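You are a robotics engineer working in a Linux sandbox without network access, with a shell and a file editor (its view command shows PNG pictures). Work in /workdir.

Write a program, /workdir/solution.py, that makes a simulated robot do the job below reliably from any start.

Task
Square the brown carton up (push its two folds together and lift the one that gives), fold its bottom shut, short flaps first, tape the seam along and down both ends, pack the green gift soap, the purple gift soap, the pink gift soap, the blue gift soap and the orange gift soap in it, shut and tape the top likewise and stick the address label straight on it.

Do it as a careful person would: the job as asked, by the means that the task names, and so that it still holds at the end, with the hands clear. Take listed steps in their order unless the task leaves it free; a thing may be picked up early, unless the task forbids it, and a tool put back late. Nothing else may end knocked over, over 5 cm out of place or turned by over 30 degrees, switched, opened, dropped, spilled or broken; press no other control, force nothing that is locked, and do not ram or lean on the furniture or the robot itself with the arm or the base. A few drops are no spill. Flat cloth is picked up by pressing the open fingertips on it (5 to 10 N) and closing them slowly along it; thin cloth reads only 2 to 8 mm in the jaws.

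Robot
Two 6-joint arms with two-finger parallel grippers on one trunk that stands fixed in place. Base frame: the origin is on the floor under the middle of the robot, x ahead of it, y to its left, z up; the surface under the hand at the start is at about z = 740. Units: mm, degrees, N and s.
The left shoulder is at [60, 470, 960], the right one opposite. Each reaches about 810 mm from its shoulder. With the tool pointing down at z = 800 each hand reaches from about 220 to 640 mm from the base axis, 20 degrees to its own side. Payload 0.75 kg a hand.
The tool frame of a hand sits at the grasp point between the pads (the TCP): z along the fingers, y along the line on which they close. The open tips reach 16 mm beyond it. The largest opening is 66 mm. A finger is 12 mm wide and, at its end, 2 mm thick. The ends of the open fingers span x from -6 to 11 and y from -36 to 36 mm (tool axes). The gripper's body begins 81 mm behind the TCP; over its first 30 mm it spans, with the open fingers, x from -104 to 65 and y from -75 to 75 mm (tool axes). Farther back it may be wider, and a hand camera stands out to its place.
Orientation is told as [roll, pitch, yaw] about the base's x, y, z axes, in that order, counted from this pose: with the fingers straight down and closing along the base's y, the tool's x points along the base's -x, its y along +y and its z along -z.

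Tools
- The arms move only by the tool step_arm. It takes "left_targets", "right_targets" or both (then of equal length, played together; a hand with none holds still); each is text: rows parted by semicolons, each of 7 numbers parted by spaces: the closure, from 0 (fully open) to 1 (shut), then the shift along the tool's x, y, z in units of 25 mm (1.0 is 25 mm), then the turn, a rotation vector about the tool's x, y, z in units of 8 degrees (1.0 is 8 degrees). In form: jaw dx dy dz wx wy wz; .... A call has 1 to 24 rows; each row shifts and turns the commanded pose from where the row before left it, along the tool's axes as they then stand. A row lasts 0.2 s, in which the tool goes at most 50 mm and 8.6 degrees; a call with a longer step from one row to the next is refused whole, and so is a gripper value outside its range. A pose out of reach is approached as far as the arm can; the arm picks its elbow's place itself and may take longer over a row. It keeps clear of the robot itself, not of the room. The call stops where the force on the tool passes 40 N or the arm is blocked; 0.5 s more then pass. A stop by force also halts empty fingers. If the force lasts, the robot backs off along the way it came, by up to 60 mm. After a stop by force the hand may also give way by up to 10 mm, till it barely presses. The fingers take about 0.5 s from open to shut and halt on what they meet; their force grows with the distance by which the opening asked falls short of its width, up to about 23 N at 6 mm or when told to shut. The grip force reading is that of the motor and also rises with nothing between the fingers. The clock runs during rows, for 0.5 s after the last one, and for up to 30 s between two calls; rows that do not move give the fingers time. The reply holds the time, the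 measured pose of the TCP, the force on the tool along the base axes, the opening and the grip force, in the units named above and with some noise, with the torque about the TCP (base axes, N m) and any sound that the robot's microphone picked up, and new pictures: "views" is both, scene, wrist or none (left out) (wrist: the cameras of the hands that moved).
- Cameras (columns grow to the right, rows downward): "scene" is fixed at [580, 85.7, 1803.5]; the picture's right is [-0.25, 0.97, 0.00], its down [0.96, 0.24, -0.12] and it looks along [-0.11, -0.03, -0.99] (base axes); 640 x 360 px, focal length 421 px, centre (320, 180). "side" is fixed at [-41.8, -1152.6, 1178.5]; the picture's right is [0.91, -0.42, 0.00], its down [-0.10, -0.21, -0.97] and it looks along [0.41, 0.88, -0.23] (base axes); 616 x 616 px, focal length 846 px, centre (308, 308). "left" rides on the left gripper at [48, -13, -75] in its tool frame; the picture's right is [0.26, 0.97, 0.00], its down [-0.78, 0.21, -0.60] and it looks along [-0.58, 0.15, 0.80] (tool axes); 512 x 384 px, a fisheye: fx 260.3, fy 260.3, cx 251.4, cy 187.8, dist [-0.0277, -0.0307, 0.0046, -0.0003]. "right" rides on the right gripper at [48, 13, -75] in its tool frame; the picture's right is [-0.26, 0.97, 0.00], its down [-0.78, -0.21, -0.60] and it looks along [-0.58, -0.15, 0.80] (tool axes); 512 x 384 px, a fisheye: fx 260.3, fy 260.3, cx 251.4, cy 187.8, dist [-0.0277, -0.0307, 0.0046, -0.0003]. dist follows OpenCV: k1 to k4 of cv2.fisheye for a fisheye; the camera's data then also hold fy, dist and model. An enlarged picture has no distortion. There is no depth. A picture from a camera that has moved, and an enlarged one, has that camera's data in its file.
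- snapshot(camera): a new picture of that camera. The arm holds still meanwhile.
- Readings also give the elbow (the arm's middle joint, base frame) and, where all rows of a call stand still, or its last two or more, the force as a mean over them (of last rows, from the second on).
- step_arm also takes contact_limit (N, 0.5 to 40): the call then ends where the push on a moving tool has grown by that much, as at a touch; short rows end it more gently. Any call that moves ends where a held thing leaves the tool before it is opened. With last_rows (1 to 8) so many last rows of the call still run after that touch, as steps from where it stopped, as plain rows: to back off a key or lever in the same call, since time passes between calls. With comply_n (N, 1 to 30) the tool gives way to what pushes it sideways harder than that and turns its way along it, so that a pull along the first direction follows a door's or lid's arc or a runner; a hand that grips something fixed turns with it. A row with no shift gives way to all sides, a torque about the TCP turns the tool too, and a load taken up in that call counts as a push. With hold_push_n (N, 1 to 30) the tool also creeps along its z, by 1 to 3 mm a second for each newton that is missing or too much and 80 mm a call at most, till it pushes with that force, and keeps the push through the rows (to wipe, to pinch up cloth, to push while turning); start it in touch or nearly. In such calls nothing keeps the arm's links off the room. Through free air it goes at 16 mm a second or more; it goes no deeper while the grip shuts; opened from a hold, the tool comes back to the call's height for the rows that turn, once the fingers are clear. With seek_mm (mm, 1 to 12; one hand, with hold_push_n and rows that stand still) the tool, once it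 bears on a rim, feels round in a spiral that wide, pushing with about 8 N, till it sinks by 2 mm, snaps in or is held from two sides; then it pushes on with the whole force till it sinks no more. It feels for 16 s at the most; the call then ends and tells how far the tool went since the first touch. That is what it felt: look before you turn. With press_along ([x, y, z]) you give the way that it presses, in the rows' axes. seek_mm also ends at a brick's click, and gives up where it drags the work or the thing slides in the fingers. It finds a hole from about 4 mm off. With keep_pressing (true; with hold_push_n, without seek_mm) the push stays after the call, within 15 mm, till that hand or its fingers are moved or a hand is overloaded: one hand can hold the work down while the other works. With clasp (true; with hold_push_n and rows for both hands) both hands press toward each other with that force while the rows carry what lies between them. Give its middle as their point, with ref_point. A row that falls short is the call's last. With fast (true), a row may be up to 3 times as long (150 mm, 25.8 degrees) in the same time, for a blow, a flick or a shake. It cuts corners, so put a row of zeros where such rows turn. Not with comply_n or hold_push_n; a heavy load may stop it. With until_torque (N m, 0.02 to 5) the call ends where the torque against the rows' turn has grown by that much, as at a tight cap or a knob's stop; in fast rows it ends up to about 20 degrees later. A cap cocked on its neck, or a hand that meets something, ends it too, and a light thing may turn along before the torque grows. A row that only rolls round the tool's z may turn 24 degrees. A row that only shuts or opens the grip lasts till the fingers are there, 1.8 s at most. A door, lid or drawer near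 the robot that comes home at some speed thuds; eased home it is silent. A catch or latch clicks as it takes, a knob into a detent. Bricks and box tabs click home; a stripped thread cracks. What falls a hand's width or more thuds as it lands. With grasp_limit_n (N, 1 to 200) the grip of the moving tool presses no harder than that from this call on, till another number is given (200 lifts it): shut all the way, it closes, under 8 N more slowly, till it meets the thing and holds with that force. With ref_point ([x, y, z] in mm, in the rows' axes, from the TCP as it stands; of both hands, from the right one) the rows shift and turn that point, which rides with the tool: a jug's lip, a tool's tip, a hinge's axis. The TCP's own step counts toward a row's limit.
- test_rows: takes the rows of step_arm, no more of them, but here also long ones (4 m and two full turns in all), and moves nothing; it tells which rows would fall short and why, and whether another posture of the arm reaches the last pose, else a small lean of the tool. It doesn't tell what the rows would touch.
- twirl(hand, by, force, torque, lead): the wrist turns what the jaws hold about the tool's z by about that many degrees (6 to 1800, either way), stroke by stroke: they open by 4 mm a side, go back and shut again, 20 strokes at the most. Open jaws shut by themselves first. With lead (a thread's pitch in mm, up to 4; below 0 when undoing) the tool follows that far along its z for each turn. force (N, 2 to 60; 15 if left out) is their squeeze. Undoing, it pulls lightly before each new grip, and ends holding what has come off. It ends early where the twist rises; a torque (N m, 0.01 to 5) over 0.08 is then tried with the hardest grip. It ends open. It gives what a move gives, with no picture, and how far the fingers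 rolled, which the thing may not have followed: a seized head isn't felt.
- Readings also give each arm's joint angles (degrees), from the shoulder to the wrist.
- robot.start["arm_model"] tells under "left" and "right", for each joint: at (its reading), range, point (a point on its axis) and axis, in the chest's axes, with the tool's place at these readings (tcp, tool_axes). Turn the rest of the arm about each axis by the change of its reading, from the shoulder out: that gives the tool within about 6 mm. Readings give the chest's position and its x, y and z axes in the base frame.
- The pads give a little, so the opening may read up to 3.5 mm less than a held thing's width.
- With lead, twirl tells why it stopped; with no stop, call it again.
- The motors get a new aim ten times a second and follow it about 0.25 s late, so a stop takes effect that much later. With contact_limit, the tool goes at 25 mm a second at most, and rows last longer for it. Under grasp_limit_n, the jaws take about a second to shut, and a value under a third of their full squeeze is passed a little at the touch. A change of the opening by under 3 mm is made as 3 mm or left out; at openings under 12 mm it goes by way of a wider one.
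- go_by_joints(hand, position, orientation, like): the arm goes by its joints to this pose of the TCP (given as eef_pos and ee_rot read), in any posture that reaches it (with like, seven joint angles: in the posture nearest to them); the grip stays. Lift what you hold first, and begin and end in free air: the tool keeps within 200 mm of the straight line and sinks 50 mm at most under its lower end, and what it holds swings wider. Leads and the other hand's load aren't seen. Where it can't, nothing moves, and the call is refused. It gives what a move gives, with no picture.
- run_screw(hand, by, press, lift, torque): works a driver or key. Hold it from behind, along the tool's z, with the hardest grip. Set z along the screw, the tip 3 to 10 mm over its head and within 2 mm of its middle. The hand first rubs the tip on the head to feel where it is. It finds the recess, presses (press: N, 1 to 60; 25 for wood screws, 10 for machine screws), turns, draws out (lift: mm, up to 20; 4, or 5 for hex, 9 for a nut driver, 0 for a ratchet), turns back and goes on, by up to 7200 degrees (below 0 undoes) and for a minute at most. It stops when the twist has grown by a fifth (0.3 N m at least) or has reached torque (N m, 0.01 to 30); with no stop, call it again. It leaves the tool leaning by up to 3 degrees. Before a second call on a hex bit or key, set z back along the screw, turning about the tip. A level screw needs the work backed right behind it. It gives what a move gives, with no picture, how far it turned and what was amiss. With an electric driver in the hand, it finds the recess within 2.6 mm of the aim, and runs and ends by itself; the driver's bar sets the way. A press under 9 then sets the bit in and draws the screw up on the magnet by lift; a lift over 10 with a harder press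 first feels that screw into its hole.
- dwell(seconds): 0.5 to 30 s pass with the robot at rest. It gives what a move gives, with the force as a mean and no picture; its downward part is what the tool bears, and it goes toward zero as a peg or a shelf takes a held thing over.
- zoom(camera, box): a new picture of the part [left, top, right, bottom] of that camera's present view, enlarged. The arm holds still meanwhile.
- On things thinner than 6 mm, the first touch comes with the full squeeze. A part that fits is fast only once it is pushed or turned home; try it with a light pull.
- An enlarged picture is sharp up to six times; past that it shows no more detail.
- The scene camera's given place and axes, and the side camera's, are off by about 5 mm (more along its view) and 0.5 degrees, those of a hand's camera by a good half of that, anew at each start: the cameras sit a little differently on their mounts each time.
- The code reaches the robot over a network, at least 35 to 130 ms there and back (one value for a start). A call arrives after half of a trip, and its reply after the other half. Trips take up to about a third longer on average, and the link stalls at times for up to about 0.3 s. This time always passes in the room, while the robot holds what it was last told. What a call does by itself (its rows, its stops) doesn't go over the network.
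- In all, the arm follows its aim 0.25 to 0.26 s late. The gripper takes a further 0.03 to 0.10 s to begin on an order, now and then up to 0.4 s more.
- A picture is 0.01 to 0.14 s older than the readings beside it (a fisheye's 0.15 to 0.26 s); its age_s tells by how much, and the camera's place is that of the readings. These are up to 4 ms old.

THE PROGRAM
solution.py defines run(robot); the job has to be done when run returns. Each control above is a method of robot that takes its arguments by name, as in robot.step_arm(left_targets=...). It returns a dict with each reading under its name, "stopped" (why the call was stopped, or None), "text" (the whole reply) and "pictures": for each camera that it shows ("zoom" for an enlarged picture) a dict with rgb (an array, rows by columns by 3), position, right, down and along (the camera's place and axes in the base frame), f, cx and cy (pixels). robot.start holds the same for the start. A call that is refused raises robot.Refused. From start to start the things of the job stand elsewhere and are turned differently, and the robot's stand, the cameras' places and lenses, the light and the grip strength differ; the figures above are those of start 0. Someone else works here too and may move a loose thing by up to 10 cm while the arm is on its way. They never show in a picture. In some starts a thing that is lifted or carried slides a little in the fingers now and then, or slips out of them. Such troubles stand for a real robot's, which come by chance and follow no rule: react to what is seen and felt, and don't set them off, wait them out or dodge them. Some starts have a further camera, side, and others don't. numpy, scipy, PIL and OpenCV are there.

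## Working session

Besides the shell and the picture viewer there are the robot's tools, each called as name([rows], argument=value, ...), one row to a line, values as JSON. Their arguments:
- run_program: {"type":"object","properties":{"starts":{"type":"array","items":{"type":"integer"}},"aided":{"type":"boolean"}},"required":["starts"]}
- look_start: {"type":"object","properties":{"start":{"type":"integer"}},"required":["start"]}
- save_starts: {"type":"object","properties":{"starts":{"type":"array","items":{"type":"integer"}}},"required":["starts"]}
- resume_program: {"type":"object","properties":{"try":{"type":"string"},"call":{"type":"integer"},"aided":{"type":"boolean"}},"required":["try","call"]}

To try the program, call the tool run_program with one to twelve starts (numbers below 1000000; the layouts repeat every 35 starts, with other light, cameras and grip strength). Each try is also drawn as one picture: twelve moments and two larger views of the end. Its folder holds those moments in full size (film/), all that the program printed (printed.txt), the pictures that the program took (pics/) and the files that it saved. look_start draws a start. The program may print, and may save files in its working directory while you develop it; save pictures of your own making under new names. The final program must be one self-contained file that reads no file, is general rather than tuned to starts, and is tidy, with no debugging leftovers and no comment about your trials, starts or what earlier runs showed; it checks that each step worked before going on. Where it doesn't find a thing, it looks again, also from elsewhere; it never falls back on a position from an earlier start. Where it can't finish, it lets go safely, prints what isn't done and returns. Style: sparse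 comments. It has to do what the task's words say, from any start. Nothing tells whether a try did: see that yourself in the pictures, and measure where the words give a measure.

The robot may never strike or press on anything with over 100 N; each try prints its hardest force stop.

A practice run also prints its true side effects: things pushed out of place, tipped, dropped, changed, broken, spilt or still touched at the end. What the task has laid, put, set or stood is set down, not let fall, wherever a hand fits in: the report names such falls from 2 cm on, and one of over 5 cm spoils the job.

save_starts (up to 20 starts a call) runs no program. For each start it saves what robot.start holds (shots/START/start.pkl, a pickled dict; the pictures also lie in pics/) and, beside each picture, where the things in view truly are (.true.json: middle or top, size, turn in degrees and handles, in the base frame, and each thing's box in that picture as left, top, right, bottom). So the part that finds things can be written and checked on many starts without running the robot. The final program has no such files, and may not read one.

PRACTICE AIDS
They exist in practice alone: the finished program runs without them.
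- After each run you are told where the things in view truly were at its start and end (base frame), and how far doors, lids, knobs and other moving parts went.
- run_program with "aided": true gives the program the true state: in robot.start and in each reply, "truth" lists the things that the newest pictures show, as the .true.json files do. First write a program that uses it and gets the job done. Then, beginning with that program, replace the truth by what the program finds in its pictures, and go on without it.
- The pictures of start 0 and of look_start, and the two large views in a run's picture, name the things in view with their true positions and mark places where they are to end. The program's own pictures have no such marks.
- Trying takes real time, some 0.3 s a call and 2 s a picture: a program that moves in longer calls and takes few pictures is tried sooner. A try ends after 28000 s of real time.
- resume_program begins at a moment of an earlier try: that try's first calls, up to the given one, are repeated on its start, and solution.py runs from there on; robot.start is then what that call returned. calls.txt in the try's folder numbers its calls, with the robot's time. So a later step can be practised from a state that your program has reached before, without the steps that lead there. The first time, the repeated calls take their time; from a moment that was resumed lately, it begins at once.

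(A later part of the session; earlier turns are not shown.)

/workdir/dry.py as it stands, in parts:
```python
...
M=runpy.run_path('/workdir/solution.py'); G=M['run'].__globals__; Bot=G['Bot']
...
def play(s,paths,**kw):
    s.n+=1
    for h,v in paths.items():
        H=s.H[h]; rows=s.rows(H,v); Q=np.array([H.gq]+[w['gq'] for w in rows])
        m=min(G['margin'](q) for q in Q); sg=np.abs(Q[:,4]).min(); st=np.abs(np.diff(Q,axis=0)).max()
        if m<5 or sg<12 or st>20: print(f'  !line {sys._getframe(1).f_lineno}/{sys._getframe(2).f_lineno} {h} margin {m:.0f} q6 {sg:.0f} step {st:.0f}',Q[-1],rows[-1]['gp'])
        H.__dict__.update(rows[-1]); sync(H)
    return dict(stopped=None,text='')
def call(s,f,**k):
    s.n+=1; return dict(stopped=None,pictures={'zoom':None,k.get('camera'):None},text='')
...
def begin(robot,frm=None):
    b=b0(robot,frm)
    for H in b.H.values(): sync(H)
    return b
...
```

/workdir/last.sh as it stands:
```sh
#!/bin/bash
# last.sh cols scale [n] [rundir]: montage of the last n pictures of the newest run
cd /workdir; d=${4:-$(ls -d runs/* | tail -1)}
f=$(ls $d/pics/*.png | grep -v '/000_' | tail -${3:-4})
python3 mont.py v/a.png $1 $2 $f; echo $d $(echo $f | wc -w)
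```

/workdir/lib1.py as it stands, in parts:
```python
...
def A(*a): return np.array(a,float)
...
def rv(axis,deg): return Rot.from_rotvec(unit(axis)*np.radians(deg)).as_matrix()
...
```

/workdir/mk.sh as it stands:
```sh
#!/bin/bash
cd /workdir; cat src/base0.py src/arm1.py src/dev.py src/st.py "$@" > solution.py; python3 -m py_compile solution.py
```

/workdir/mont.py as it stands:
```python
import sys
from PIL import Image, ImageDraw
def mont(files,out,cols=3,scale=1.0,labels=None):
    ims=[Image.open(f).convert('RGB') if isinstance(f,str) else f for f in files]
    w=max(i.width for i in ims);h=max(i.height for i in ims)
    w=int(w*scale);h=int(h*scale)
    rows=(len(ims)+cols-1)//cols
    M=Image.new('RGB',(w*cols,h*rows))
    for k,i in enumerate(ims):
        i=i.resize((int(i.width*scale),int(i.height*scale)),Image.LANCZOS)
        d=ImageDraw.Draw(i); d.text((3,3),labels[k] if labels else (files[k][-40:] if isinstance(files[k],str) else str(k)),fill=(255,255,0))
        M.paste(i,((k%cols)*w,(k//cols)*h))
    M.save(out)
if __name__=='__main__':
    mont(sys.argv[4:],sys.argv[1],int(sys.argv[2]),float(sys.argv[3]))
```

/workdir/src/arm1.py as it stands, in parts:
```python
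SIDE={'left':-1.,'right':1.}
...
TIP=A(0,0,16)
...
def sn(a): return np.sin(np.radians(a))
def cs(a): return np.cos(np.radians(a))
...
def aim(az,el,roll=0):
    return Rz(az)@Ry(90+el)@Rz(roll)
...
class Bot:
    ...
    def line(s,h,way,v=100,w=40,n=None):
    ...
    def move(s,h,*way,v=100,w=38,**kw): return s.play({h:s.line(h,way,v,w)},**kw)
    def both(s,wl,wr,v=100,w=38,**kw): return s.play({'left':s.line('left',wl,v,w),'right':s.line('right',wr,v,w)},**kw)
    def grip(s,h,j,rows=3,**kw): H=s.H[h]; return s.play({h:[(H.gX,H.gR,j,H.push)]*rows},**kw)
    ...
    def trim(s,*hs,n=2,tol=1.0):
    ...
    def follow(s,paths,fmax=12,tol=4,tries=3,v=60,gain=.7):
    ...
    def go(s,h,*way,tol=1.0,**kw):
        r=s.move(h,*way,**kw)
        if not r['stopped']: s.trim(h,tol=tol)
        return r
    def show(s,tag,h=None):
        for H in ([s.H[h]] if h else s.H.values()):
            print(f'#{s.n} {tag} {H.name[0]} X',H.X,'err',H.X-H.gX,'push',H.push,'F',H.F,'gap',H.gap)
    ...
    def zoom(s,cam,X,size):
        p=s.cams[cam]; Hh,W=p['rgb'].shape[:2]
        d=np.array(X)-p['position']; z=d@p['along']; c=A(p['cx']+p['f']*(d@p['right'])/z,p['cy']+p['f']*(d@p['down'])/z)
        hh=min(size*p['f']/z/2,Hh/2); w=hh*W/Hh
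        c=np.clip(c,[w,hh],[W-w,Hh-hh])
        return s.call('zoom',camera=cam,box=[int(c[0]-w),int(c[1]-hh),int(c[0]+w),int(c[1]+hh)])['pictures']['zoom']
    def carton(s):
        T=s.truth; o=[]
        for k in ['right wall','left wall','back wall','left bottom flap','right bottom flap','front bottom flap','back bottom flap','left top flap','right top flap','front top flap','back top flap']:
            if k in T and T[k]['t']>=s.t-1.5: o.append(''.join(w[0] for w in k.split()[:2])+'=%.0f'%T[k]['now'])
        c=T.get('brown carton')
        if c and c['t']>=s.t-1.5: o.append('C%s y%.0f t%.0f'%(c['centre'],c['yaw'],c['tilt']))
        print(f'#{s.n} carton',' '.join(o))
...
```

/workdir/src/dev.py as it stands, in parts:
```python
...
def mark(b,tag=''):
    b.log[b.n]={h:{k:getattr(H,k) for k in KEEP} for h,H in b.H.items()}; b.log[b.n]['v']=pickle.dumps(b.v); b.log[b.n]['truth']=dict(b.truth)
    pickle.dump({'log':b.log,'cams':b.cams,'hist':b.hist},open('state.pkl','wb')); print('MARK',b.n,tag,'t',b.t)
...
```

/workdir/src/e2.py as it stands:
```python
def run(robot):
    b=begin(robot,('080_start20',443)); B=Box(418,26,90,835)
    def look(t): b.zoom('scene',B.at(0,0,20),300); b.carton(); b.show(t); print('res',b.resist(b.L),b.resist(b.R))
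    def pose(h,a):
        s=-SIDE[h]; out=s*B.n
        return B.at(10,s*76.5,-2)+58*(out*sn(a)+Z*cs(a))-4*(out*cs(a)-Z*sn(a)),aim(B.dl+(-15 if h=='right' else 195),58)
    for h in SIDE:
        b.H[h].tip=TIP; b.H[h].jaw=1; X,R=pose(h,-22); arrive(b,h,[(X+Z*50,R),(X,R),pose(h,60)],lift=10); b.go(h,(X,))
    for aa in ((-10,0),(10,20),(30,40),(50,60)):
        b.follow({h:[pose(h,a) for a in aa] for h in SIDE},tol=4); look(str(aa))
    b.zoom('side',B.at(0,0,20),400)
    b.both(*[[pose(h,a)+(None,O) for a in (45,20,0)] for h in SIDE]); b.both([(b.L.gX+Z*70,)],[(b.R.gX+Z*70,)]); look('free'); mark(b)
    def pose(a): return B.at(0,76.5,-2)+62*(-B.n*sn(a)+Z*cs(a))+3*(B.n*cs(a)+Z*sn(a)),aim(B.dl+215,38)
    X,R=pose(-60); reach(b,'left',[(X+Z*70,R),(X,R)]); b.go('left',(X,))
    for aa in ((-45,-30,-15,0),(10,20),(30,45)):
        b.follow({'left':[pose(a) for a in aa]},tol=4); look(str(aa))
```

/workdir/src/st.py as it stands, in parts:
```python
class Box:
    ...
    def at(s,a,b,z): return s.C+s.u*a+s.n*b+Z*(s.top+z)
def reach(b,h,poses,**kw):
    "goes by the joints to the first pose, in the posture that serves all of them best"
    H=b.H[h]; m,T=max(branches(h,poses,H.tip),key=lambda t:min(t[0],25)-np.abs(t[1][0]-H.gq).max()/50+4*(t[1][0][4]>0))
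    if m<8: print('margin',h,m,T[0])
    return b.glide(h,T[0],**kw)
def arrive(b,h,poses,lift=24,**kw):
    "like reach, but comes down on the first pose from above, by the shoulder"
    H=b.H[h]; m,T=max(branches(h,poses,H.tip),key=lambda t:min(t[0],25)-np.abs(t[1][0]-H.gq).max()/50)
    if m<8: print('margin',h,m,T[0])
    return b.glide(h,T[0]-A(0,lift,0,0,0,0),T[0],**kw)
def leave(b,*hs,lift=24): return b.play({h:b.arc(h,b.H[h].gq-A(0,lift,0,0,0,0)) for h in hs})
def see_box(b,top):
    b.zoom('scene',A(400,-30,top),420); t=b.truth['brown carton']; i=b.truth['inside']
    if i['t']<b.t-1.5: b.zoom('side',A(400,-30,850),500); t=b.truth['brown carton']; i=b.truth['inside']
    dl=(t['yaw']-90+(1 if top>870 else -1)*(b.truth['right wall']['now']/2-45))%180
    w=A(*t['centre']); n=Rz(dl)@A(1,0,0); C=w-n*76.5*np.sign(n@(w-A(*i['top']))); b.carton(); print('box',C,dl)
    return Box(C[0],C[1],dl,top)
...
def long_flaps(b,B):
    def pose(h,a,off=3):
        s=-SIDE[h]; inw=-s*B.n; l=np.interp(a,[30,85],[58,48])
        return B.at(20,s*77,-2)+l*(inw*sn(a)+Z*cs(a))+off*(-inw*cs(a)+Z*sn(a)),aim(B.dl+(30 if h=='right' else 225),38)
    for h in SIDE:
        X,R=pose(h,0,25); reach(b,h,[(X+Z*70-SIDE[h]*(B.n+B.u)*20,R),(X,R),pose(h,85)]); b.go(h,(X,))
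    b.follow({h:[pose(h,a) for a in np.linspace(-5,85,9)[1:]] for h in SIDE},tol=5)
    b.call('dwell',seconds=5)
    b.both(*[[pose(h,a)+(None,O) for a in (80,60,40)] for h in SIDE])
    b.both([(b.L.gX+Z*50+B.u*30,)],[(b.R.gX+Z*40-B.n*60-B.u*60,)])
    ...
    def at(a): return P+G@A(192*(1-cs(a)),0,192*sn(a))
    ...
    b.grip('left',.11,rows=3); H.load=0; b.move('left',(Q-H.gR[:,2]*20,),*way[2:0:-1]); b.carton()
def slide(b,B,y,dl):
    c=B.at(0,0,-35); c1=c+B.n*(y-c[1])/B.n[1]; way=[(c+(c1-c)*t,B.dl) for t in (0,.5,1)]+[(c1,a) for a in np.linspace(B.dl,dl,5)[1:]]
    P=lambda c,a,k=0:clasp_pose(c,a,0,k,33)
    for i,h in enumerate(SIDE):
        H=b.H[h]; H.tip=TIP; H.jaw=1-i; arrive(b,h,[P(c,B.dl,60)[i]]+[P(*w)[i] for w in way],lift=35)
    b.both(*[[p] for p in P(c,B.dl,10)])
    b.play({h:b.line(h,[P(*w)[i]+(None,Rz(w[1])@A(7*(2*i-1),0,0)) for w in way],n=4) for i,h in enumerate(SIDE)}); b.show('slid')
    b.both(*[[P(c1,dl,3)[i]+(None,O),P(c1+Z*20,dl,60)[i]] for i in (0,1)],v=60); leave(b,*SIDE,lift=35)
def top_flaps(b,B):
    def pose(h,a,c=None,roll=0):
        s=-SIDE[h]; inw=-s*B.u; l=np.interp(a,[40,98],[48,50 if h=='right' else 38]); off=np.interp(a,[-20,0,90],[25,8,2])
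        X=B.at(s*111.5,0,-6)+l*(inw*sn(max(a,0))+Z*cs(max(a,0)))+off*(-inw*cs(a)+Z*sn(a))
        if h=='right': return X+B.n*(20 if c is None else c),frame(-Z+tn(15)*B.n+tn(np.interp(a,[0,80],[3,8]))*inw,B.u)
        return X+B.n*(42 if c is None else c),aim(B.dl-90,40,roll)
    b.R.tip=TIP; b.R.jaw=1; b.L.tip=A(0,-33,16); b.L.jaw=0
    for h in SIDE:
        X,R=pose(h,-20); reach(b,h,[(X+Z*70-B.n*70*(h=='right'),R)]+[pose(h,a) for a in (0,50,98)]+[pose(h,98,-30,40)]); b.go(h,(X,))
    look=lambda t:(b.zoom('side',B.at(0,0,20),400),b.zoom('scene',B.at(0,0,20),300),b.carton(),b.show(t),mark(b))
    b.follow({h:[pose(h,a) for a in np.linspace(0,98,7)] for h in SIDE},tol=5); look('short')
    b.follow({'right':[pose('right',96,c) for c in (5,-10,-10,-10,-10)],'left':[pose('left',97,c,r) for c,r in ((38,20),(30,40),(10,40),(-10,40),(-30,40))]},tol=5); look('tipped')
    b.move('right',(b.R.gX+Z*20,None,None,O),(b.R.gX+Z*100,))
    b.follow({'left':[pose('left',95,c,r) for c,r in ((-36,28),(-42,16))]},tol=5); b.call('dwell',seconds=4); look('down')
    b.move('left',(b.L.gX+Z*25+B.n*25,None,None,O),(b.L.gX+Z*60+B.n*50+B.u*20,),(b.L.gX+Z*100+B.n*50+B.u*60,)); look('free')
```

View /workdir/v/a.png

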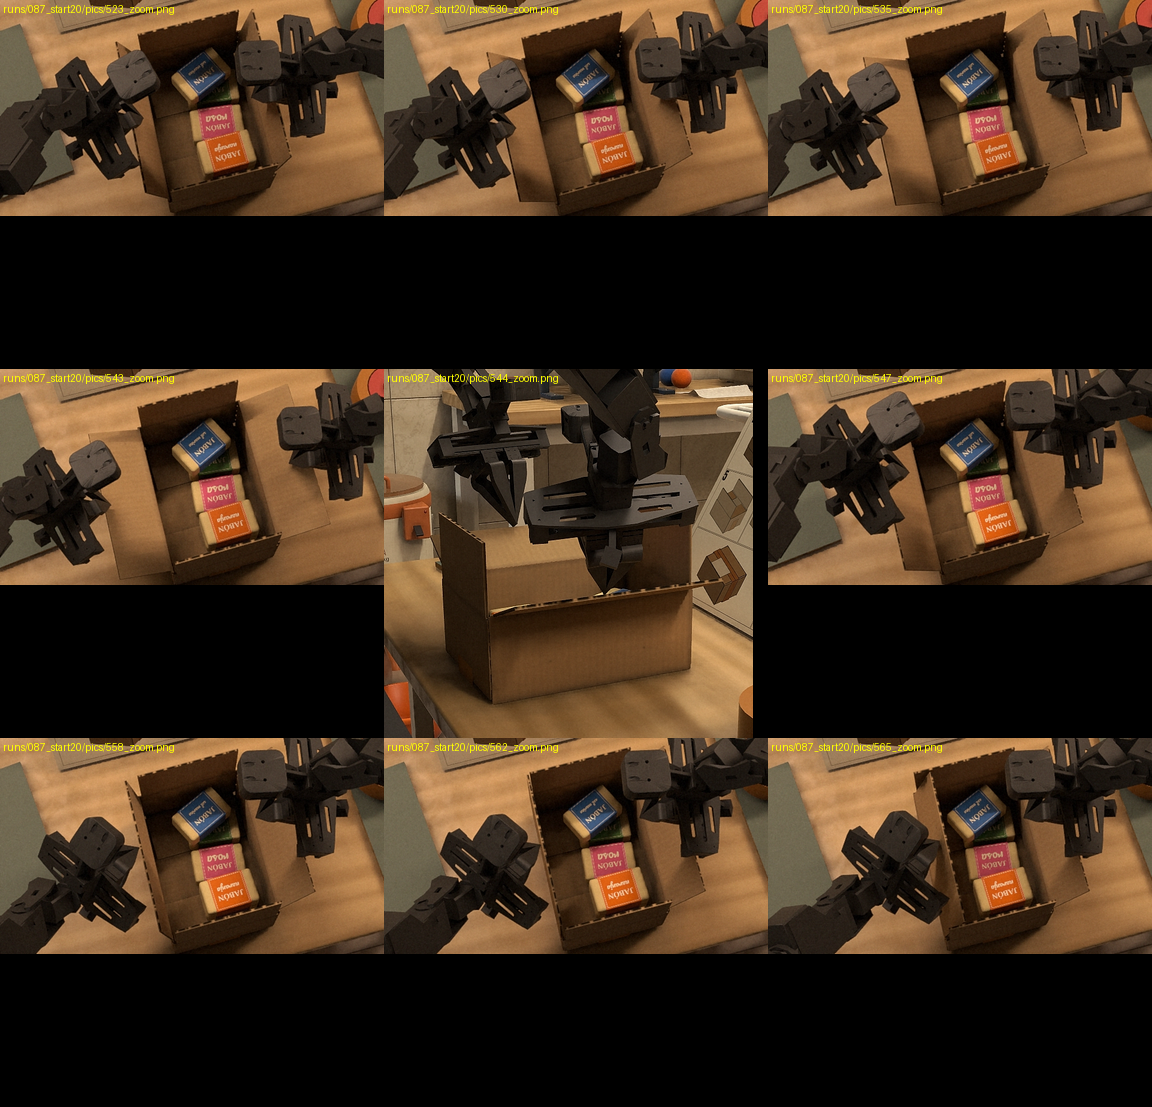

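```bash
cd /workdir
python3 - <<'E'
s=open('src/st.py').read()
s=s[:s.index('def slide')]+'''def drag(b,B,T):
    H=b.L; H.tip=O; H.jaw=.35
    def pose(t,z=36):
        dl=B.dl+(T.dl-B.dl)*t; return B.at(111.5,0,z)*(1-t)+T.at(111.5,0,z)*t,aim(dl+180,80)
    way=[pose(t) for t in np.linspace(0,1,7)]
    arrive(b,'left',[pose(0,110)]+way,lift=10); b.trim('left'); b.go('left',way[0]); b.grip('left',1,rows=4,grasp_limit_n=200); b.show('grip','left')
    b.move('left',*way[1:],v=50,w=15); b.follow({'left':way[-1:]},tol=2.5); b.show('dragged','left')
    b.move('left',(None,None,.35,O)); b.grip('left',.35,rows=2); b.move('left',pose(1,110)); leave(b,'left',lift=25)
'''+s[s.index('def top_flaps'):]
s=s.replace("return X+B.n*(42 if c is None else c)","return X+B.n*(52 if c is None else c)").replace("X+B.n*(20 if c is None else c)","X+B.n*(-10 if c is None else c)").replace("[48,50 if h=='right' else 38]","[48,58 if h=='right' else 38]")
s=s[:s.index("    b.follow({'right':[pose('right',96,c)")]+'''    b.move('right',pose('right',102)+(None,A(0,0,-12)))
    for w in (((50,25),(48,50),(40,65)),((25,65),(10,65)),((-5,62),(-20,45))):
        b.follow({'left':[pose('left',95,c,r) for c,r in w]},tol=6,tries=2); look('tipped')
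    b.move('right',(b.R.gX+Z*20,None,None,O),(b.R.gX+Z*100,))
    b.follow({'left':[pose('left',95,c,r) for c,r in ((-34,28),(-42,16))]},tol=5); b.call('dwell',seconds=4); look('down')
    b.move('left',(b.L.gX+Z*25+B.n*25,None,None,O),(b.L.gX+Z*60+B.n*50+B.u*20,),(b.L.gX+Z*100+B.n*50+B.u*60,)); look('free')
'''
s=s.replace("look=lambda t:(b.zoom('side',B.at(0,0,20),400),b.zoom('scene',B.at(0,0,20),300),b.carton(),b.show(t),mark(b))","look=lambda t:(b.zoom('scene',B.at(0,0,20),300),b.carton(),b.show(t,'left'),mark(b))")
open('src/st.py','w').write(s)
open('src/e2.py','w').write('''def run(robot):
    b=begin(robot,('087_start20',483)); B=Box(413,15,89,835)
    leave(b,'right'); drag(b,B,Box(405,-70,52,835)); B=see_box(b,835); b.v['B']=(*B.C[:2],B.dl,B.top); mark(b)
    top_flaps(b,B)
''')
E
./mk.sh src/e2.py; BOX=405,-70,52 python3 dry.py; rm -f v/a.png
```

```text
dry ok
```

resume_program(try="087_start20", call=483, aided=true)

```text
start 20: the program ran to its end; ended at 757 s after 69 calls; force stops 0; side effects: none; picture: runs/088_start20/film.png
truly, at the start (base frame, mm): brown carton middle [478.0, 74.0, 742.0], turned -85.0 degrees; green gift soap middle [615.0, 306.0, 764.0], turned 100.0 degrees; brown carton inside top [438.0, 70.0, 818.0], turned -85.0 degrees; purple gift soap middle [602.0, 415.0, 764.0], turned 93.0 degrees; pink gift soap middle [531.0, 296.0, 764.0], turned 95.0 degrees; blue gift soap middle [517.0, 405.0, 764.0], turned 102.0 degrees; orange gift soap middle [440.0, 340.0, 764.0], turned 99.0 degrees; address label middle [372.0, -438.0, 824.0], turned -89.0 degrees; brown carton back bottom flap middle [408.0, -83.0, 751.0], turned to 0.0 degrees (shut 90.0, open 0.0); brown carton right bottom flap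 middle [415.0, -118.0, 744.0], turned to -0.0 degrees (shut 90.0, open 0.0); brown carton front bottom flap middle [394.0, 66.0, 742.0], turned to 0.0 degrees (shut 90.0, open 0.0); brown carton back wall middle [491.0, -76.0, 751.0], turned to 178.0 degrees (shut 90.0, open 0.0); brown carton left bottom flap middle [395.0, 101.0, 748.0], turned to 0.0 degrees (shut 90.0, open 0.0); brown carton right wall middle [495.0, -111.0, 744.0], turned to 2.0 degrees (shut 90.0, open 0.0); soap board middle [524.0, 351.0, 744.0], turned 97.0 degrees; brown carton left wall middle [474.0, 109.0, 748.0], turned to 2.0 degrees (shut 90.0, open 0.0)
truly, at the end (base frame, mm): brown carton middle [473.0, -5.0, 787.0], turned -49.0 degrees; green gift soap middle [436.0, -116.0, 762.0], turned 37.0 degrees; brown carton inside top [415.0, -56.0, 748.0], turned -49.0 degrees; purple gift soap middle [365.0, -30.0, 762.0], turned 42.0 degrees; pink gift soap middle [402.0, -70.0, 758.0], turned 37.0 degrees; blue gift soap middle [456.0, -117.0, 792.0], turned 69.0 degrees; orange gift soap middle [365.0, -30.0, 792.0], turned 44.0 degrees; address label middle [372.0, -439.0, 824.0], turned -89.0 degrees; brown carton right top flap middle [467.0, -118.0, 847.0], turned to 62.9 degrees (shut 90.0, open 0.0); brown carton back top flap middle [344.0, -125.0, 864.0], turned to -34.6 degrees (shut 90.0, open 0.0); brown carton left top flap middle [366.0, 2.0, 849.0], turned to 59.5 degrees (shut 90.0, open 0.0); brown carton front top flap middle [492.0, 12.0, 861.0], turned to -42.6 degrees (shut 90.0, open 0.0); brown carton right wall middle [490.0, -142.0, 787.0], turned to 87.7 degrees (shut 90.0, open 0.0); brown carton left wall middle [343.0, 26.0, 787.0], turned to 87.7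 degrees (shut 90.0, open 0.0); brown carton back wall middle [361.0, -111.0, 787.0], turned to 92.3 degrees (shut 90.0, open 0.0); brown carton right bottom flap middle [464.0, -114.0, 745.0], turned to 89.7 degrees (shut 90.0, open 0.0)
truly, parts that move: brown carton back bottom flap turns from 90 (shut) to 0 (open) degrees: 0 at the start, 0 to 90.1 on the way, 90 at the end; brown carton right bottom flap turns from 90 (shut) to 0 (open) degrees: -0 at the start, -0 to 89.7 on the way, 89.7 at the end; brown carton front bottom flap turns from 90 (shut) to 0 (open) degrees: 0 at the start, 0 to 90.1 on the way, 90 at the end; brown carton back wall turns from 90 (shut) to 0 (open) degrees: 178 at the start, 92.3 to 178 on the way, 92.3 at the end; brown carton left bottom flap turns from 90 (shut) to 0 (open) degrees: 0 at the start, 0 to 89.8 on the way, 89.7 at the end; brown carton right wall turns from 90 (shut) to 0 (open) degrees: 2 at the start, 2 to 87.7 on the way, 87.7 at the end; brown carton left wall turns from 90 (shut) to 0 (open) degrees: 2 at the start, 2 to 87.7 on the way, 87.7 at the end; brown carton front top flap turns from 90 (shut) to 0 (open) degrees: 0.5 at the start, -77.5 to 4.2 on the way, -42.6 at the end
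#491 grip l X [303.2  17.6 877.3] err [1.7 0.7 6.3] push [0. 0. 0.] F [-3.1  6.3  0.6] gap 2.7
#495 dragged l X [321.9   1.4 876.2] err [4.8 2.8 5.2] push [ -0.8  -4.  -11.9] F [-6.3 17.2  5.1] gap 2.7
#500 carton rw=88 lw=88 bw=92 lb=90 lt=2 rt=1 ft=-36 bt=-35 C[452.0, -4.0, 787.0] y-38 t90
box [406.2 -65.3 787. ] 53.2
MARK 500  t 697.3
#529 carton rw=88 lw=88 bw=92 rb=90 lt=76 rt=102 ft=-76 bt=-35 C[473.0, -5.0, 787.0] y-49 t90
#529 short l X [380.2  14.6 842.2] err [ 1.8 -5.9 16.5] push [  5.   -2.4 -16.1] F [-0.7 -0.6 17.2] gap 65.2
MARK 529  t 731.0
#536 carton rw=88 lw=88 bw=92 rb=90 lt=100 rt=106 ft=-43 bt=-35 C[473.0, -5.0, 787.0] y-49 t90
#536 tipped l X [377.6  16.  827.5] err [ 5.9  5.5 -0.1] push [  4.1  -3.  -15.3] F [-2.8  4.7  7.4] gap 65.1
MARK 536  t 738.0
#540 carton rw=88 lw=88 bw=92 rb=90 bb=90 lt=99 rt=106 ft=-43 bt=-35 C[473.0, -5.0, 787.0] y-49 t90
#540 tipped l X [352.8 -12.3 828.1] err [-1.   1.3  0.4] push [  0.9  -7.  -13.1] F [-1.1 12.   7. ] gap 64.8
MARK 540  t 740.9
#543 carton rw=88 lw=88 bw=92 rb=90 bb=90 lt=100 rt=106 bt=-35 C[473.0, -5.0, 787.0] y-49 t90
#543 tipped l X [331.1 -38.6 828.5] err [-4.7 -1.   0.9] push [  1.3  -6.8 -12.7] F [-1.4 10.7  7.3] gap 65.0
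MARK 543  t 743.2
#550 carton lw=88 bw=92 lb=90 fb=90 bb=90 lt=101 rt=63 bt=-35 C[473.0, -5.0, 787.0] y-49 t90
#550 down l X [325.2 -50.9 828. ] err [2.6 4.2 0.4] push [  4.3  -4.8 -13.4] F [ 1.7 -1.9  5.6] gap 65.5
MARK 550  t 754.1
#552 carton rw=88 lw=88 bw=92 rb=90 lt=60 rt=63 ft=-43 bt=-35 C[473.0, -5.0, 787.0] y-49 t90
#552 free l X [302.8  21.6 932.3] err [-1.7  0.8  4.7] push [0. 0. 0.] F [  5.4 -10.6  -4.8] gap 65.7
MARK 552  t 757.2
```

```bash
cd /workdir; ./last.sh 3 0.7 7
```

```text
runs/088_start20 7
```

View /workdir/v/a.png

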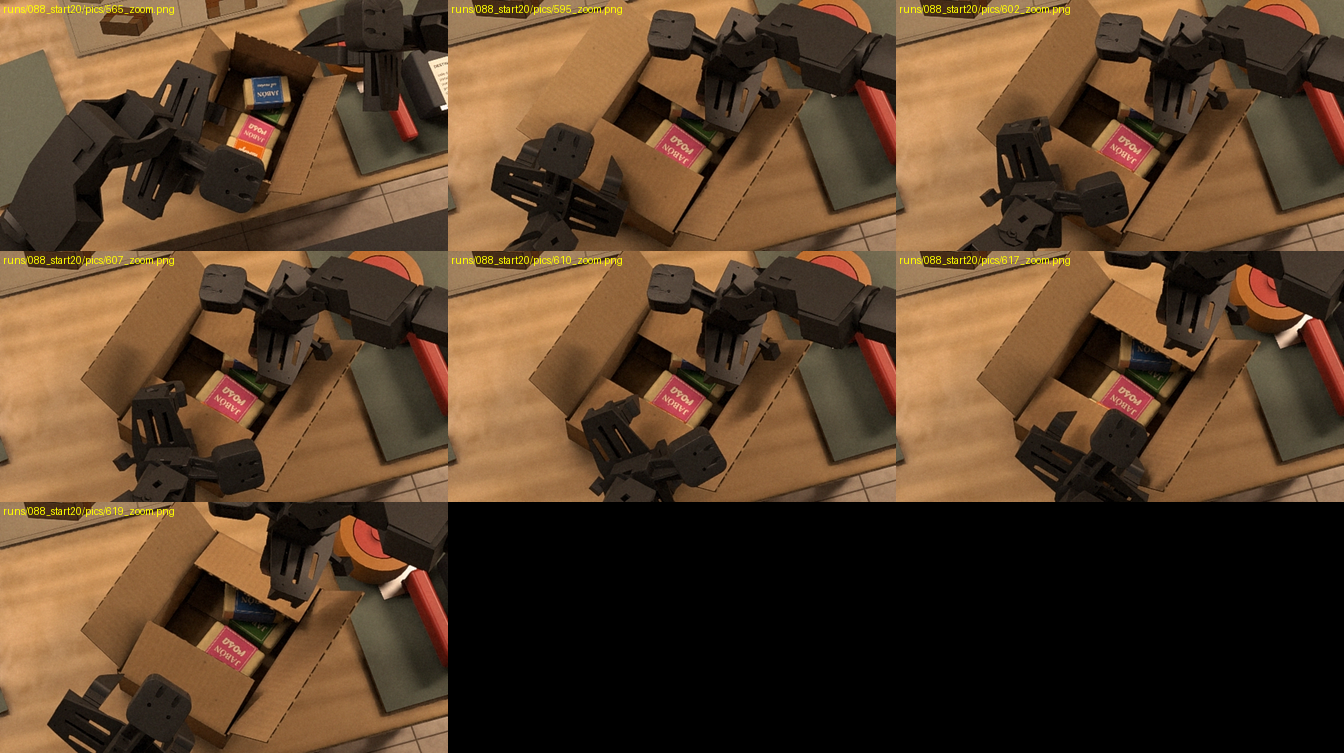

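```bash
cd /workdir
python3 - <<'E'
s=open('src/st.py').read()
s=s.replace("def drag(b,B,T):",'''def splay(b,B):
    def pose(h,t,l=44):
        s=-SIDE[h]; M=rv(B.u,s*t*(32 if h=='left' else 55))
        return B.at(25,s*76.5,-2)+M@Z*l,M@aim(B.dl-90,72)
    for h in SIDE:
        H=b.H[h]; H.tip=O; H.jaw=.3; arrive(b,h,[pose(h,0,115)]+[pose(h,t) for t in (0,.5,1)],lift=10)
    b.trim(*SIDE); b.both(*[[pose(h,0)] for h in SIDE]); b.trim(*SIDE)
    b.play({h:[pose(h,0)+(1,O)]*4 for h in SIDE},grasp_limit_n=200); b.show('grip')
    b.play({h:b.line(h,[pose(h,t) for t in np.linspace(0,1,7)[1:]],n=2) for h in SIDE}); b.call('dwell',seconds=2); b.zoom('side',B.at(0,0,40),500); b.carton(); b.show('out')
    b.play({h:b.line(h,[pose(h,t) for t in (.8,.55)],n=2) for h in SIDE})
    b.play({h:[pose(h,.55)+(.45,O)]*3 for h in SIDE}); b.both(*[[pose(h,.55,115)] for h in SIDE]); leave(b,*SIDE,lift=15)
def drag(b,B,T):''')
s=s.replace("52 if c is None","44 if c is None").replace("-10 if c is None","25 if c is None")
s=s.replace("b.move('right',pose('right',102)+(None,A(0,0,-12)))","b.move('right',pose('right',93)+(None,O),pose('right',93,-10),pose('right',102,-10)+(None,A(0,0,-12)))").replace("((50,25),(48,50),(40,65))","((46,25),(46,50),(40,65))")
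open('src/st.py','w').write(s)
open('src/e2.py','w').write('''def run(robot):
    b=begin(robot,('080_start20',443)); B=Box(418,26,90,835)
    splay(b,B); B=see_box(b,835); mark(b); drag(b,B,Box(405,-70,52,835)); B=see_box(b,835); b.v['B']=(*B.C[:2],B.dl,B.top); mark(b)
    top_flaps(b,B)
''')
E
./mk.sh src/e2.py; BOX=405,-70,52 python3 dry.py; rm -f v/a.png
```

```text
  !line 390/420 right margin 36 q6 14 step 31 [ 40.   24.1 119.7 124.5  28.9 -66.7] [393.  -86.5 858.2]
  !line 391/420 right margin 46 q6 14 step 43 [ 48.   21.7 105.5  16.1  19.1  39.3] [393.  -72.7 871. ]
dry ok
```

resume_program(try="080_start20", call=443, aided=true)

```text
start 20: the program ran to its end; ended at 745 s after 86 calls; force stops 0; side effects: none; picture: runs/089_start20/film.png
truly, at the start (base frame, mm): brown carton middle [478.0, 74.0, 742.0], turned -85.0 degrees; green gift soap middle [615.0, 306.0, 764.0], turned 100.0 degrees; brown carton inside top [438.0, 70.0, 818.0], turned -85.0 degrees; purple gift soap middle [602.0, 415.0, 764.0], turned 93.0 degrees; pink gift soap middle [531.0, 296.0, 764.0], turned 95.0 degrees; blue gift soap middle [517.0, 405.0, 764.0], turned 102.0 degrees; orange gift soap middle [440.0, 340.0, 764.0], turned 99.0 degrees; address label middle [372.0, -438.0, 824.0], turned -89.0 degrees; brown carton back bottom flap middle [408.0, -83.0, 751.0], turned to 0.0 degrees (shut 90.0, open 0.0); brown carton right bottom flap middle [415.0, -118.0, 744.0], turned to -0.0 degrees (shut 90.0, open 0.0); brown carton front bottom flap middle [394.0, 66.0, 742.0], turned to 0.0 degrees (shut 90.0, open 0.0); brown carton back wall middle [491.0, -76.0, 751.0], turned to 178.0 degrees (shut 90.0, open 0.0); brown carton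 left bottom flap middle [395.0, 101.0, 748.0], turned to 0.0 degrees (shut 90.0, open 0.0); brown carton right wall middle [495.0, -111.0, 744.0], turned to 2.0 degrees (shut 90.0, open 0.0); soap board middle [524.0, 351.0, 744.0], turned 97.0 degrees; brown carton left wall middle [474.0, 109.0, 748.0], turned to 2.0 degrees (shut 90.0, open 0.0)
truly, at the end (base frame, mm): brown carton middle [424.0, -12.0, 787.0], turned -28.0 degrees; green gift soap middle [430.0, -129.0, 762.0], turned 58.0 degrees; brown carton inside top [388.0, -80.0, 748.0], turned -28.0 degrees; purple gift soap middle [332.0, -75.0, 762.0], turned 63.0 degrees; pink gift soap middle [381.0, -99.0, 758.0], turned 58.0 degrees; blue gift soap middle [448.0, -123.0, 792.0], turned 90.0 degrees; orange gift soap middle [332.0, -75.0, 792.0], turned 65.0 degrees; address label middle [372.0, -439.0, 824.0], turned -89.0 degrees; brown carton right top flap middle [459.0, -119.0, 845.0], turned to 64.7 degrees (shut 90.0, open 0.0); brown carton front top flap middle [421.0, -19.0, 871.0], turned to 10.8 degrees (shut 90.0, open 0.0); brown carton back top flap middle [350.0, -165.0, 868.0], turned to -25.2 degrees (shut 90.0, open 0.0); brown carton right wall middle [490.0, -134.0, 787.0], turned to 87.7 degrees (shut 90.0, open 0.0); brown carton left top flap middle [326.0, -46.0, 831.0], turned to 86.9 degrees (shut 90.0, open 0.0); brown carton back wall middle [357.0, -151.0, 787.0], turned to 92.3 degrees (shut 90.0, open 0.0); brown carton right bottom flap middle [455.0, -117.0, 745.0], turned to 89.7 degrees (shut 90.0, open 0.0); brown carton left wall middle [292.0, -29.0, 787.0], turned to 87.7 degrees (shut 90.0, open 0.0)
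truly, parts that move: brown carton back bottom flap turns from 90 (shut) to 0 (open) degrees: 0 at the start, 0 to 90.1 on the way, 90 at the end; brown carton right bottom flap turns from 90 (shut) to 0 (open) degrees: -0 at the start, -0 to 89.7 on the way, 89.7 at the end; brown carton front bottom flap turns from 90 (shut) to 0 (open) degrees: 0 at the start, 0 to 90.1 on the way, 90 at the end; brown carton back wall turns from 90 (shut) to 0 (open) degrees: 178 at the start, 92.3 to 178 on the way, 92.3 at the end; brown carton left bottom flap turns from 90 (shut) to 0 (open) degrees: 0 at the start, 0 to 89.8 on the way, 89.7 at the end; brown carton right wall turns from 90 (shut) to 0 (open) degrees: 2 at the start, 2 to 87.7 on the way, 87.7 at the end; brown carton left wall turns from 90 (shut) to 0 (open) degrees: 2 at the start, 2 to 87.7 on the way, 87.7 at the end; brown carton front top flap turns from 90 (shut) to 0 (open) degrees: 0.5 at the start, -27 to 42 on the way, 10.8 at the end
#453 grip l X [389.5  97.  884.4] err [-3.5 -5.5  7.4] push [0. 0. 0.] F [-7.9  9.3  0.2] gap 2.4
#453 grip r X [393.3 -52.4 876.6] err [ 0.3 -1.9 -0.4] push [0. 0. 0.] F [ 4.7  6.1 -1. ] gap 3.4
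#456 carton lw=88 bw=92 lb=90 fb=90 bb=90 lt=0 ft=-27 bt=-49 C[417.0, 98.0, 787.0] y-1 t90
#456 out l X [386.4 121.2 876. ] err [-6.6 -4.6  5.7] push [0. 0. 0.] F [ 3.  -3.8  0.5] gap 3.4
#456 out r X [400.7 -91.8 863. ] err [ 7.7 -5.3  4.8] push [0. 0. 0.] F [ 1.6 -0.9  9.7] gap 3.4
#461 carton rw=88 lw=88 bw=92 bb=90 lt=0 rt=1 ft=-11 bt=-25 C[418.0, 99.0, 787.0] y-1 t90
box [418.2  22.5 787. ] 90.15
MARK 461  t 660.9
#468 grip l X [307.   23.5 874.3] err [0.3 1.3 3.3] push [0. 0. 0.] F [ 3.1 -4.3  2.5] gap 2.5
#472 dragged l X [319.9   0.5 872.9] err [2.8 1.9 1.9] push [-0.2 -4.6 -5.3] F [-7.9 15.7 -0.6] gap 2.7
#477 carton rw=88 lw=88 bw=92 bb=90 lt=1 rt=1 ft=-11 bt=-25 C[451.0, -3.0, 787.0] y-37 t90
box [406.2 -65.  787. ] 54.150000000000006
MARK 477  t 684.4
#502 carton rw=88 lw=88 bw=92 rb=90 fb=90 lt=102 rt=102 ft=-11 bt=-25 C[451.0, -4.0, 787.0] y-38 t90
#502 short l X [374.   17.8 826.1] err [1.7 4.  0.4] push [  3.9  -3.6 -15.4] F [ 2.8 -2.4  7.4] gap 65.7
MARK 502  t 714.3
#508 carton rw=88 bw=92 rb=90 bb=90 lt=98 rt=106 ft=1 bt=-25 C[451.0, -4.0, 787.0] y-38 t90
#508 tipped l X [373.3  15.2 827.6] err [ 2.9  5.1 -0. ] push [  3.9  -5.1 -12.6] F [-3.9  9.   5.5] gap 65.4
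MARK 508  t 721.4
#513 carton rw=88 lw=88 bw=92 rb=90 lt=99 rt=106 ft=19 bt=-25 C[451.0, -4.0, 787.0] y-38 t90
#513 tipped l X [359.8  -7.  827. ] err [ 6.9  7.2 -0.6] push [ -0.3 -10.   -9.9] F [ 0.7 14.5  4. ] gap 65.4
MARK 513  t 725.3
#518 carton rw=88 lw=88 bw=92 rb=90 lt=92 rt=106 ft=41 bt=-25 C[444.0, -7.0, 787.0] y-34 t90
#518 tipped l X [332.4 -43.2 833.3] err [-3.  -4.7  5.7] push [ -4.9 -10.7 -12.6] F [6.2 9.  6.2] gap 65.9
MARK 518  t 729.4
#527 carton lw=88 lb=90 fb=90 bb=90 lt=104 rt=77 ft=22 bt=-25 C[423.0, -13.0, 787.0] y-27 t90
#527 down l X [325.6 -50.5 825.4] err [ 3.1  5.8 -2.2] push [  0.6  -6.4 -14. ] F [3.9 3.1 5.8] gap 65.8
MARK 527  t 741.7
#529 carton rw=88 lw=88 bw=92 rb=90 lt=87 rt=65 ft=11 bt=-25 C[424.0, -12.0, 787.0] y-28 t90
#529 free l X [302.1  19.2 933.1] err [-1.  -0.2  5.4] push [0. 0. 0.] F [  6.  -10.6  -4.6] gap 65.7
MARK 529  t 744.9
```

```bash
cd /workdir; ./last.sh 3 0.6 9
```

```text
runs/089_start20 9
```

View /workdir/v/a.png

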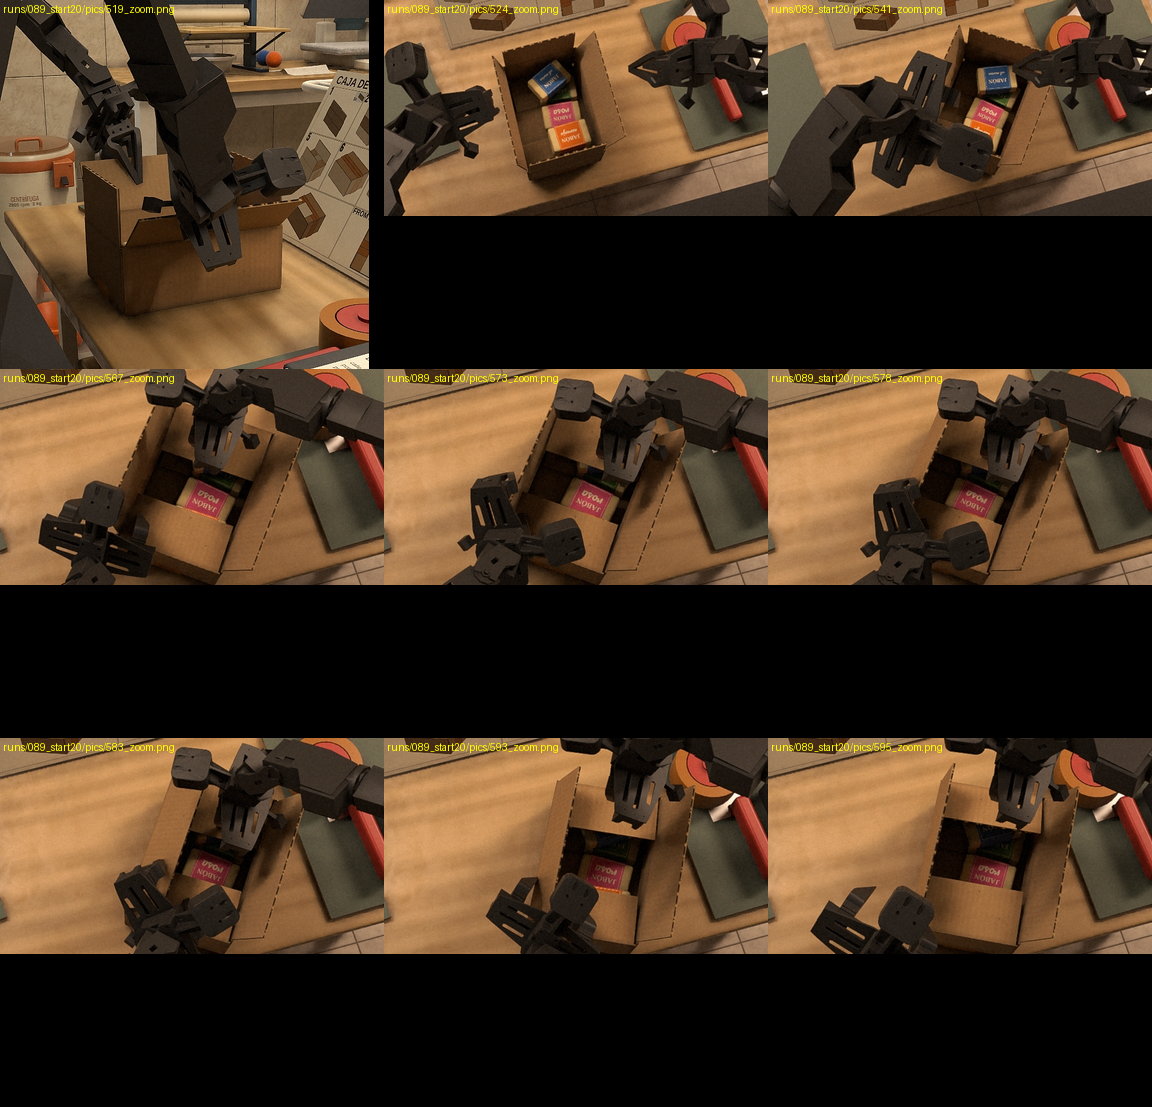

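```bash
cd /workdir; python3 - <<'E'
s=open('src/st.py').read()
s=s[:s.index("    b.move('right',pose('right',93)")]+'''    b.move('right',pose('right',93)+(None,O),pose('right',93,-20),pose('right',102,-20)+(None,A(0,0,-15)))
    b.follow({'left':[pose('left',95,c,r) for c,r in ((46,25),(46,50),(40,65))]},tol=6,tries=1); b.L.tip=A(0,33,16)
    def over(a):
        h=62*cs(a); roll=np.degrees(np.arcsin(min((h+2)/50.6,.9)))
        return B.at(74-42*sn(roll),74-62*sn(a),h),aim(B.dl-90,40,roll)
    b.L.push=O
    for aa in ((15,27,39),(50,60,70),(80,89)):
        b.follow({'left':[over(a) for a in aa]},tol=6,tries=2); look('tipped')
    b.move('right',(b.R.gX+Z*20,None,None,O),(b.R.gX+Z*100,)); b.call('dwell',seconds=3); look('down')
    b.move('left',over(70)+(None,O),over(50),(over(50)[0]+Z*50+B.n*30+B.u*30,)); look('free')
'''
open('src/st.py','w').write(s)
open('src/e2.py','w').write('''def run(robot):
    b=begin(robot,('089_start20',477)); B=Box(*b.v['B'])
    top_flaps(b,B); b.L.tip=TIP; b.L.jaw=1; long_flaps(b,B); see_box(b,835); mark(b)
''')
s=s.replace("X,R=pose(h,0,25); reach(b,h,[(X+Z*70-SIDE[h]*(B.n+B.u)*20,R),(X,R),pose(h,85)])","X,R=pose(h,0,25 if B.top>870 else 42); reach(b,h,[(X+Z*70-SIDE[h]*(B.n+B.u)*20,R),(X,R),pose(h,85)])")
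open('src/st.py','w').write(s)
E
./mk.sh src/e2.py; BOX=405,-70,52 python3 dry.py; rm -f v/a.png
```

```text
dry ok
```

resume_program(try="089_start20", call=477, aided=true)

```text
start 20: the program ran to its end; ended at 772 s after 69 calls; force stops 1, the hardest at 48 N; side effects: none; picture: runs/090_start20/film.png
truly, at the start (base frame, mm): brown carton middle [478.0, 74.0, 742.0], turned -85.0 degrees; green gift soap middle [615.0, 306.0, 764.0], turned 100.0 degrees; brown carton inside top [438.0, 70.0, 818.0], turned -85.0 degrees; purple gift soap middle [602.0, 415.0, 764.0], turned 93.0 degrees; pink gift soap middle [531.0, 296.0, 764.0], turned 95.0 degrees; blue gift soap middle [517.0, 405.0, 764.0], turned 102.0 degrees; orange gift soap middle [440.0, 340.0, 764.0], turned 99.0 degrees; address label middle [372.0, -438.0, 824.0], turned -89.0 degrees; brown carton back bottom flap middle [408.0, -83.0, 751.0], turned to 0.0 degrees (shut 90.0, open 0.0); brown carton right bottom flap middle [415.0, -118.0, 744.0], turned to -0.0 degrees (shut 90.0, open 0.0); brown carton front bottom flap middle [394.0, 66.0, 742.0], turned to 0.0 degrees (shut 90.0, open 0.0); brown carton back wall middle [491.0, -76.0, 751.0], turned to 178.0 degrees (shut 90.0, open 0.0); brown carton left bottom flap middle [395.0, 101.0, 748.0], turned to 0.0 degrees (shut 90.0, open 0.0); brown carton right wall middle [495.0, -111.0, 744.0], turned to 2.0 degrees (shut 90.0, open 0.0); soap board middle [524.0, 351.0, 744.0], turned 97.0 degrees; brown carton left wall middle [474.0, 109.0, 748.0], turned to 2.0 degrees (shut 90.0, open 0.0)
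truly, at the end (base frame, mm): brown carton middle [483.0, 1.0, 787.0], turned -44.0 degrees; green gift soap middle [455.0, -109.0, 762.0], turned 39.0 degrees; brown carton inside top [429.0, -55.0, 748.0], turned -44.0 degrees; pink gift soap middle [409.0, -70.0, 758.0], turned 44.0 degrees; blue gift soap middle [474.0, -110.0, 792.0], turned 71.0 degrees; orange gift soap middle [366.0, -41.0, 792.0], turned 49.0 degrees; address label middle [372.0, -439.0, 824.0], turned -89.0 degrees; brown carton back top flap middle [373.0, -112.0, 871.0], turned to -5.3 degrees (shut 90.0, open 0.0); brown carton front top flap middle [482.0, 0.0, 871.0], turned to 1.8 degrees (shut 90.0, open 0.0); brown carton left top flap middle [372.0, 1.0, 850.0], turned to 57.7 degrees (shut 90.0, open 0.0); brown carton right top flap middle [485.0, -108.0, 847.0], turned to 62.9 degrees (shut 90.0, open 0.0); brown carton back wall middle [375.0, -109.0, 787.0], turned to 89.8 degrees (shut 90.0, open 0.0); brown carton left wall middle [348.0, 23.0, 787.0], turned to 90.2 degrees (shut 90.0, open 0.0); brown carton right wall middle [509.0, -132.0, 787.0], turned to 90.2 degrees (shut 90.0, open 0.0); brown carton back bottom flap middle [402.0, -82.0, 742.0], turned to 90.0 degrees (shut 90.0, open 0.0); brown carton right bottom flap middle [482.0, -105.0, 745.0], turned to 89.7 degrees (shut 90.0, open 0.0)
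truly, parts that move: brown carton back bottom flap turns from 90 (shut) to 0 (open) degrees: 0 at the start, 0 to 90.1 on the way, 90 at the end; brown carton right bottom flap turns from 90 (shut) to 0 (open) degrees: -0 at the start, -0 to 89.7 on the way, 89.7 at the end; brown carton front bottom flap turns from 90 (shut) to 0 (open) degrees: 0 at the start, 0 to 90.1 on the way, 90 at the end; brown carton back wall turns from 90 (shut) to 0 (open) degrees: 178 at the start, 87.8 to 178 on the way, 89.8 at the end; brown carton left bottom flap turns from 90 (shut) to 0 (open) degrees: 0 at the start, 0 to 89.8 on the way, 89.7 at the end; brown carton right wall turns from 90 (shut) to 0 (open) degrees: 2 at the start, 2 to 92.2 on the way, 90.2 at the end; brown carton left wall turns from 90 (shut) to 0 (open) degrees: 2 at the start, 2 to 92.2 on the way, 90.2 at the end; brown carton front top flap turns from 90 (shut) to 0 (open) degrees: 0.5 at the start, -27 to 12.1 on the way, 1.8 at the end
#502 carton rw=88 lw=88 bw=92 rb=90 fb=90 lt=102 rt=101 ft=-11 bt=-25 C[451.0, -3.0, 787.0] y-38 t90
#502 short l X [373.4  17.2 826.4] err [1.  3.5 0.7] push [  4.2  -3.5 -15.1] F [ 2.5 -3.   7.2] gap 65.7
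MARK 502  t 714.5
#513 carton rw=90 bw=90 rb=90 bb=90 lt=66 rt=106 ft=7 bt=-26 C[453.0, -11.0, 787.0] y-36 t90
#513 tipped l X [413.3  -6.7 898.1] err [16.   8.8 14.9] push [ -4.6 -11.5 -15.7] F [ 5.7 17.3 18.5] gap 66.1
MARK 513  t 726.8
STOP 516 stopped in row 2 (left hand): the arm was blocked (hand on something outside); the commanded pose is now the measured one
#517 carton rw=92 bw=88 rb=90 bb=90 lt=73 rt=106 ft=9 bt=-25 C[441.0, -16.0, 787.0] y-30 t90
#517 tipped l X [398.2 -16.1 883.1] err [0. 0. 0.] push [0. 0. 0.] F [-0.3 -2.3 -2.2] gap 65.9
MARK 517  t 730.1
#522 carton rw=92 lw=92 bw=88 rb=90 lt=90 rt=106 ft=3 bt=-25 C[411.0, -27.0, 787.0] y-16 t90
#522 tipped l X [342.5 -19.2 836. ] err [-12.9  -5.8  -0.1] push [ -4.3  -3.  -11. ] F [ 3.6 -1.   7.2] gap 65.9
MARK 522  t 734.9
#525 carton lw=92 lb=90 fb=90 bb=90 lt=90 rt=82 ft=2 bt=-25 C[411.0, -27.0, 787.0] y-16 t90
#525 down l X [342.3 -19.2 835.9] err [-13.1  -5.8  -0.2] push [ -4.3  -3.  -11. ] F [ 2.7 -0.   7.2] gap 65.9
MARK 525  t 740.2
#527 carton rw=92 lw=92 bw=88 rb=90 lt=58 rt=63 ft=-3 bt=-25 C[434.0, -23.0, 787.0] y-27 t90
#527 free l X [378.4  14.3 932.7] err [-4.7 -7.   7.8] push [0. 0. 0.] F [  3.8 -12.3  -5.1] gap 65.7
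MARK 527  t 743.5
STOP 542 stopped in row 1 (left hand): the arm was blocked; the commanded pose is now the measured one
STOP 544 stopped in row 4 (right hand): the force on the tool passed its limit at 48 N (the readings are from after the stop); the commanded pose is now the measured one
#546 carton rw=90 lw=90 bw=90 bb=90 lt=58 rt=63 ft=2 bt=-5 C[483.0, 1.0, 787.0] y-44 t90
box [429.8 -53.9 787. ] 45.900000000000006
MARK 546  t 771.6
```

```bash
cd /workdir; ./last.sh 3 0.6 7
```

```text
runs/090_start20 7
```

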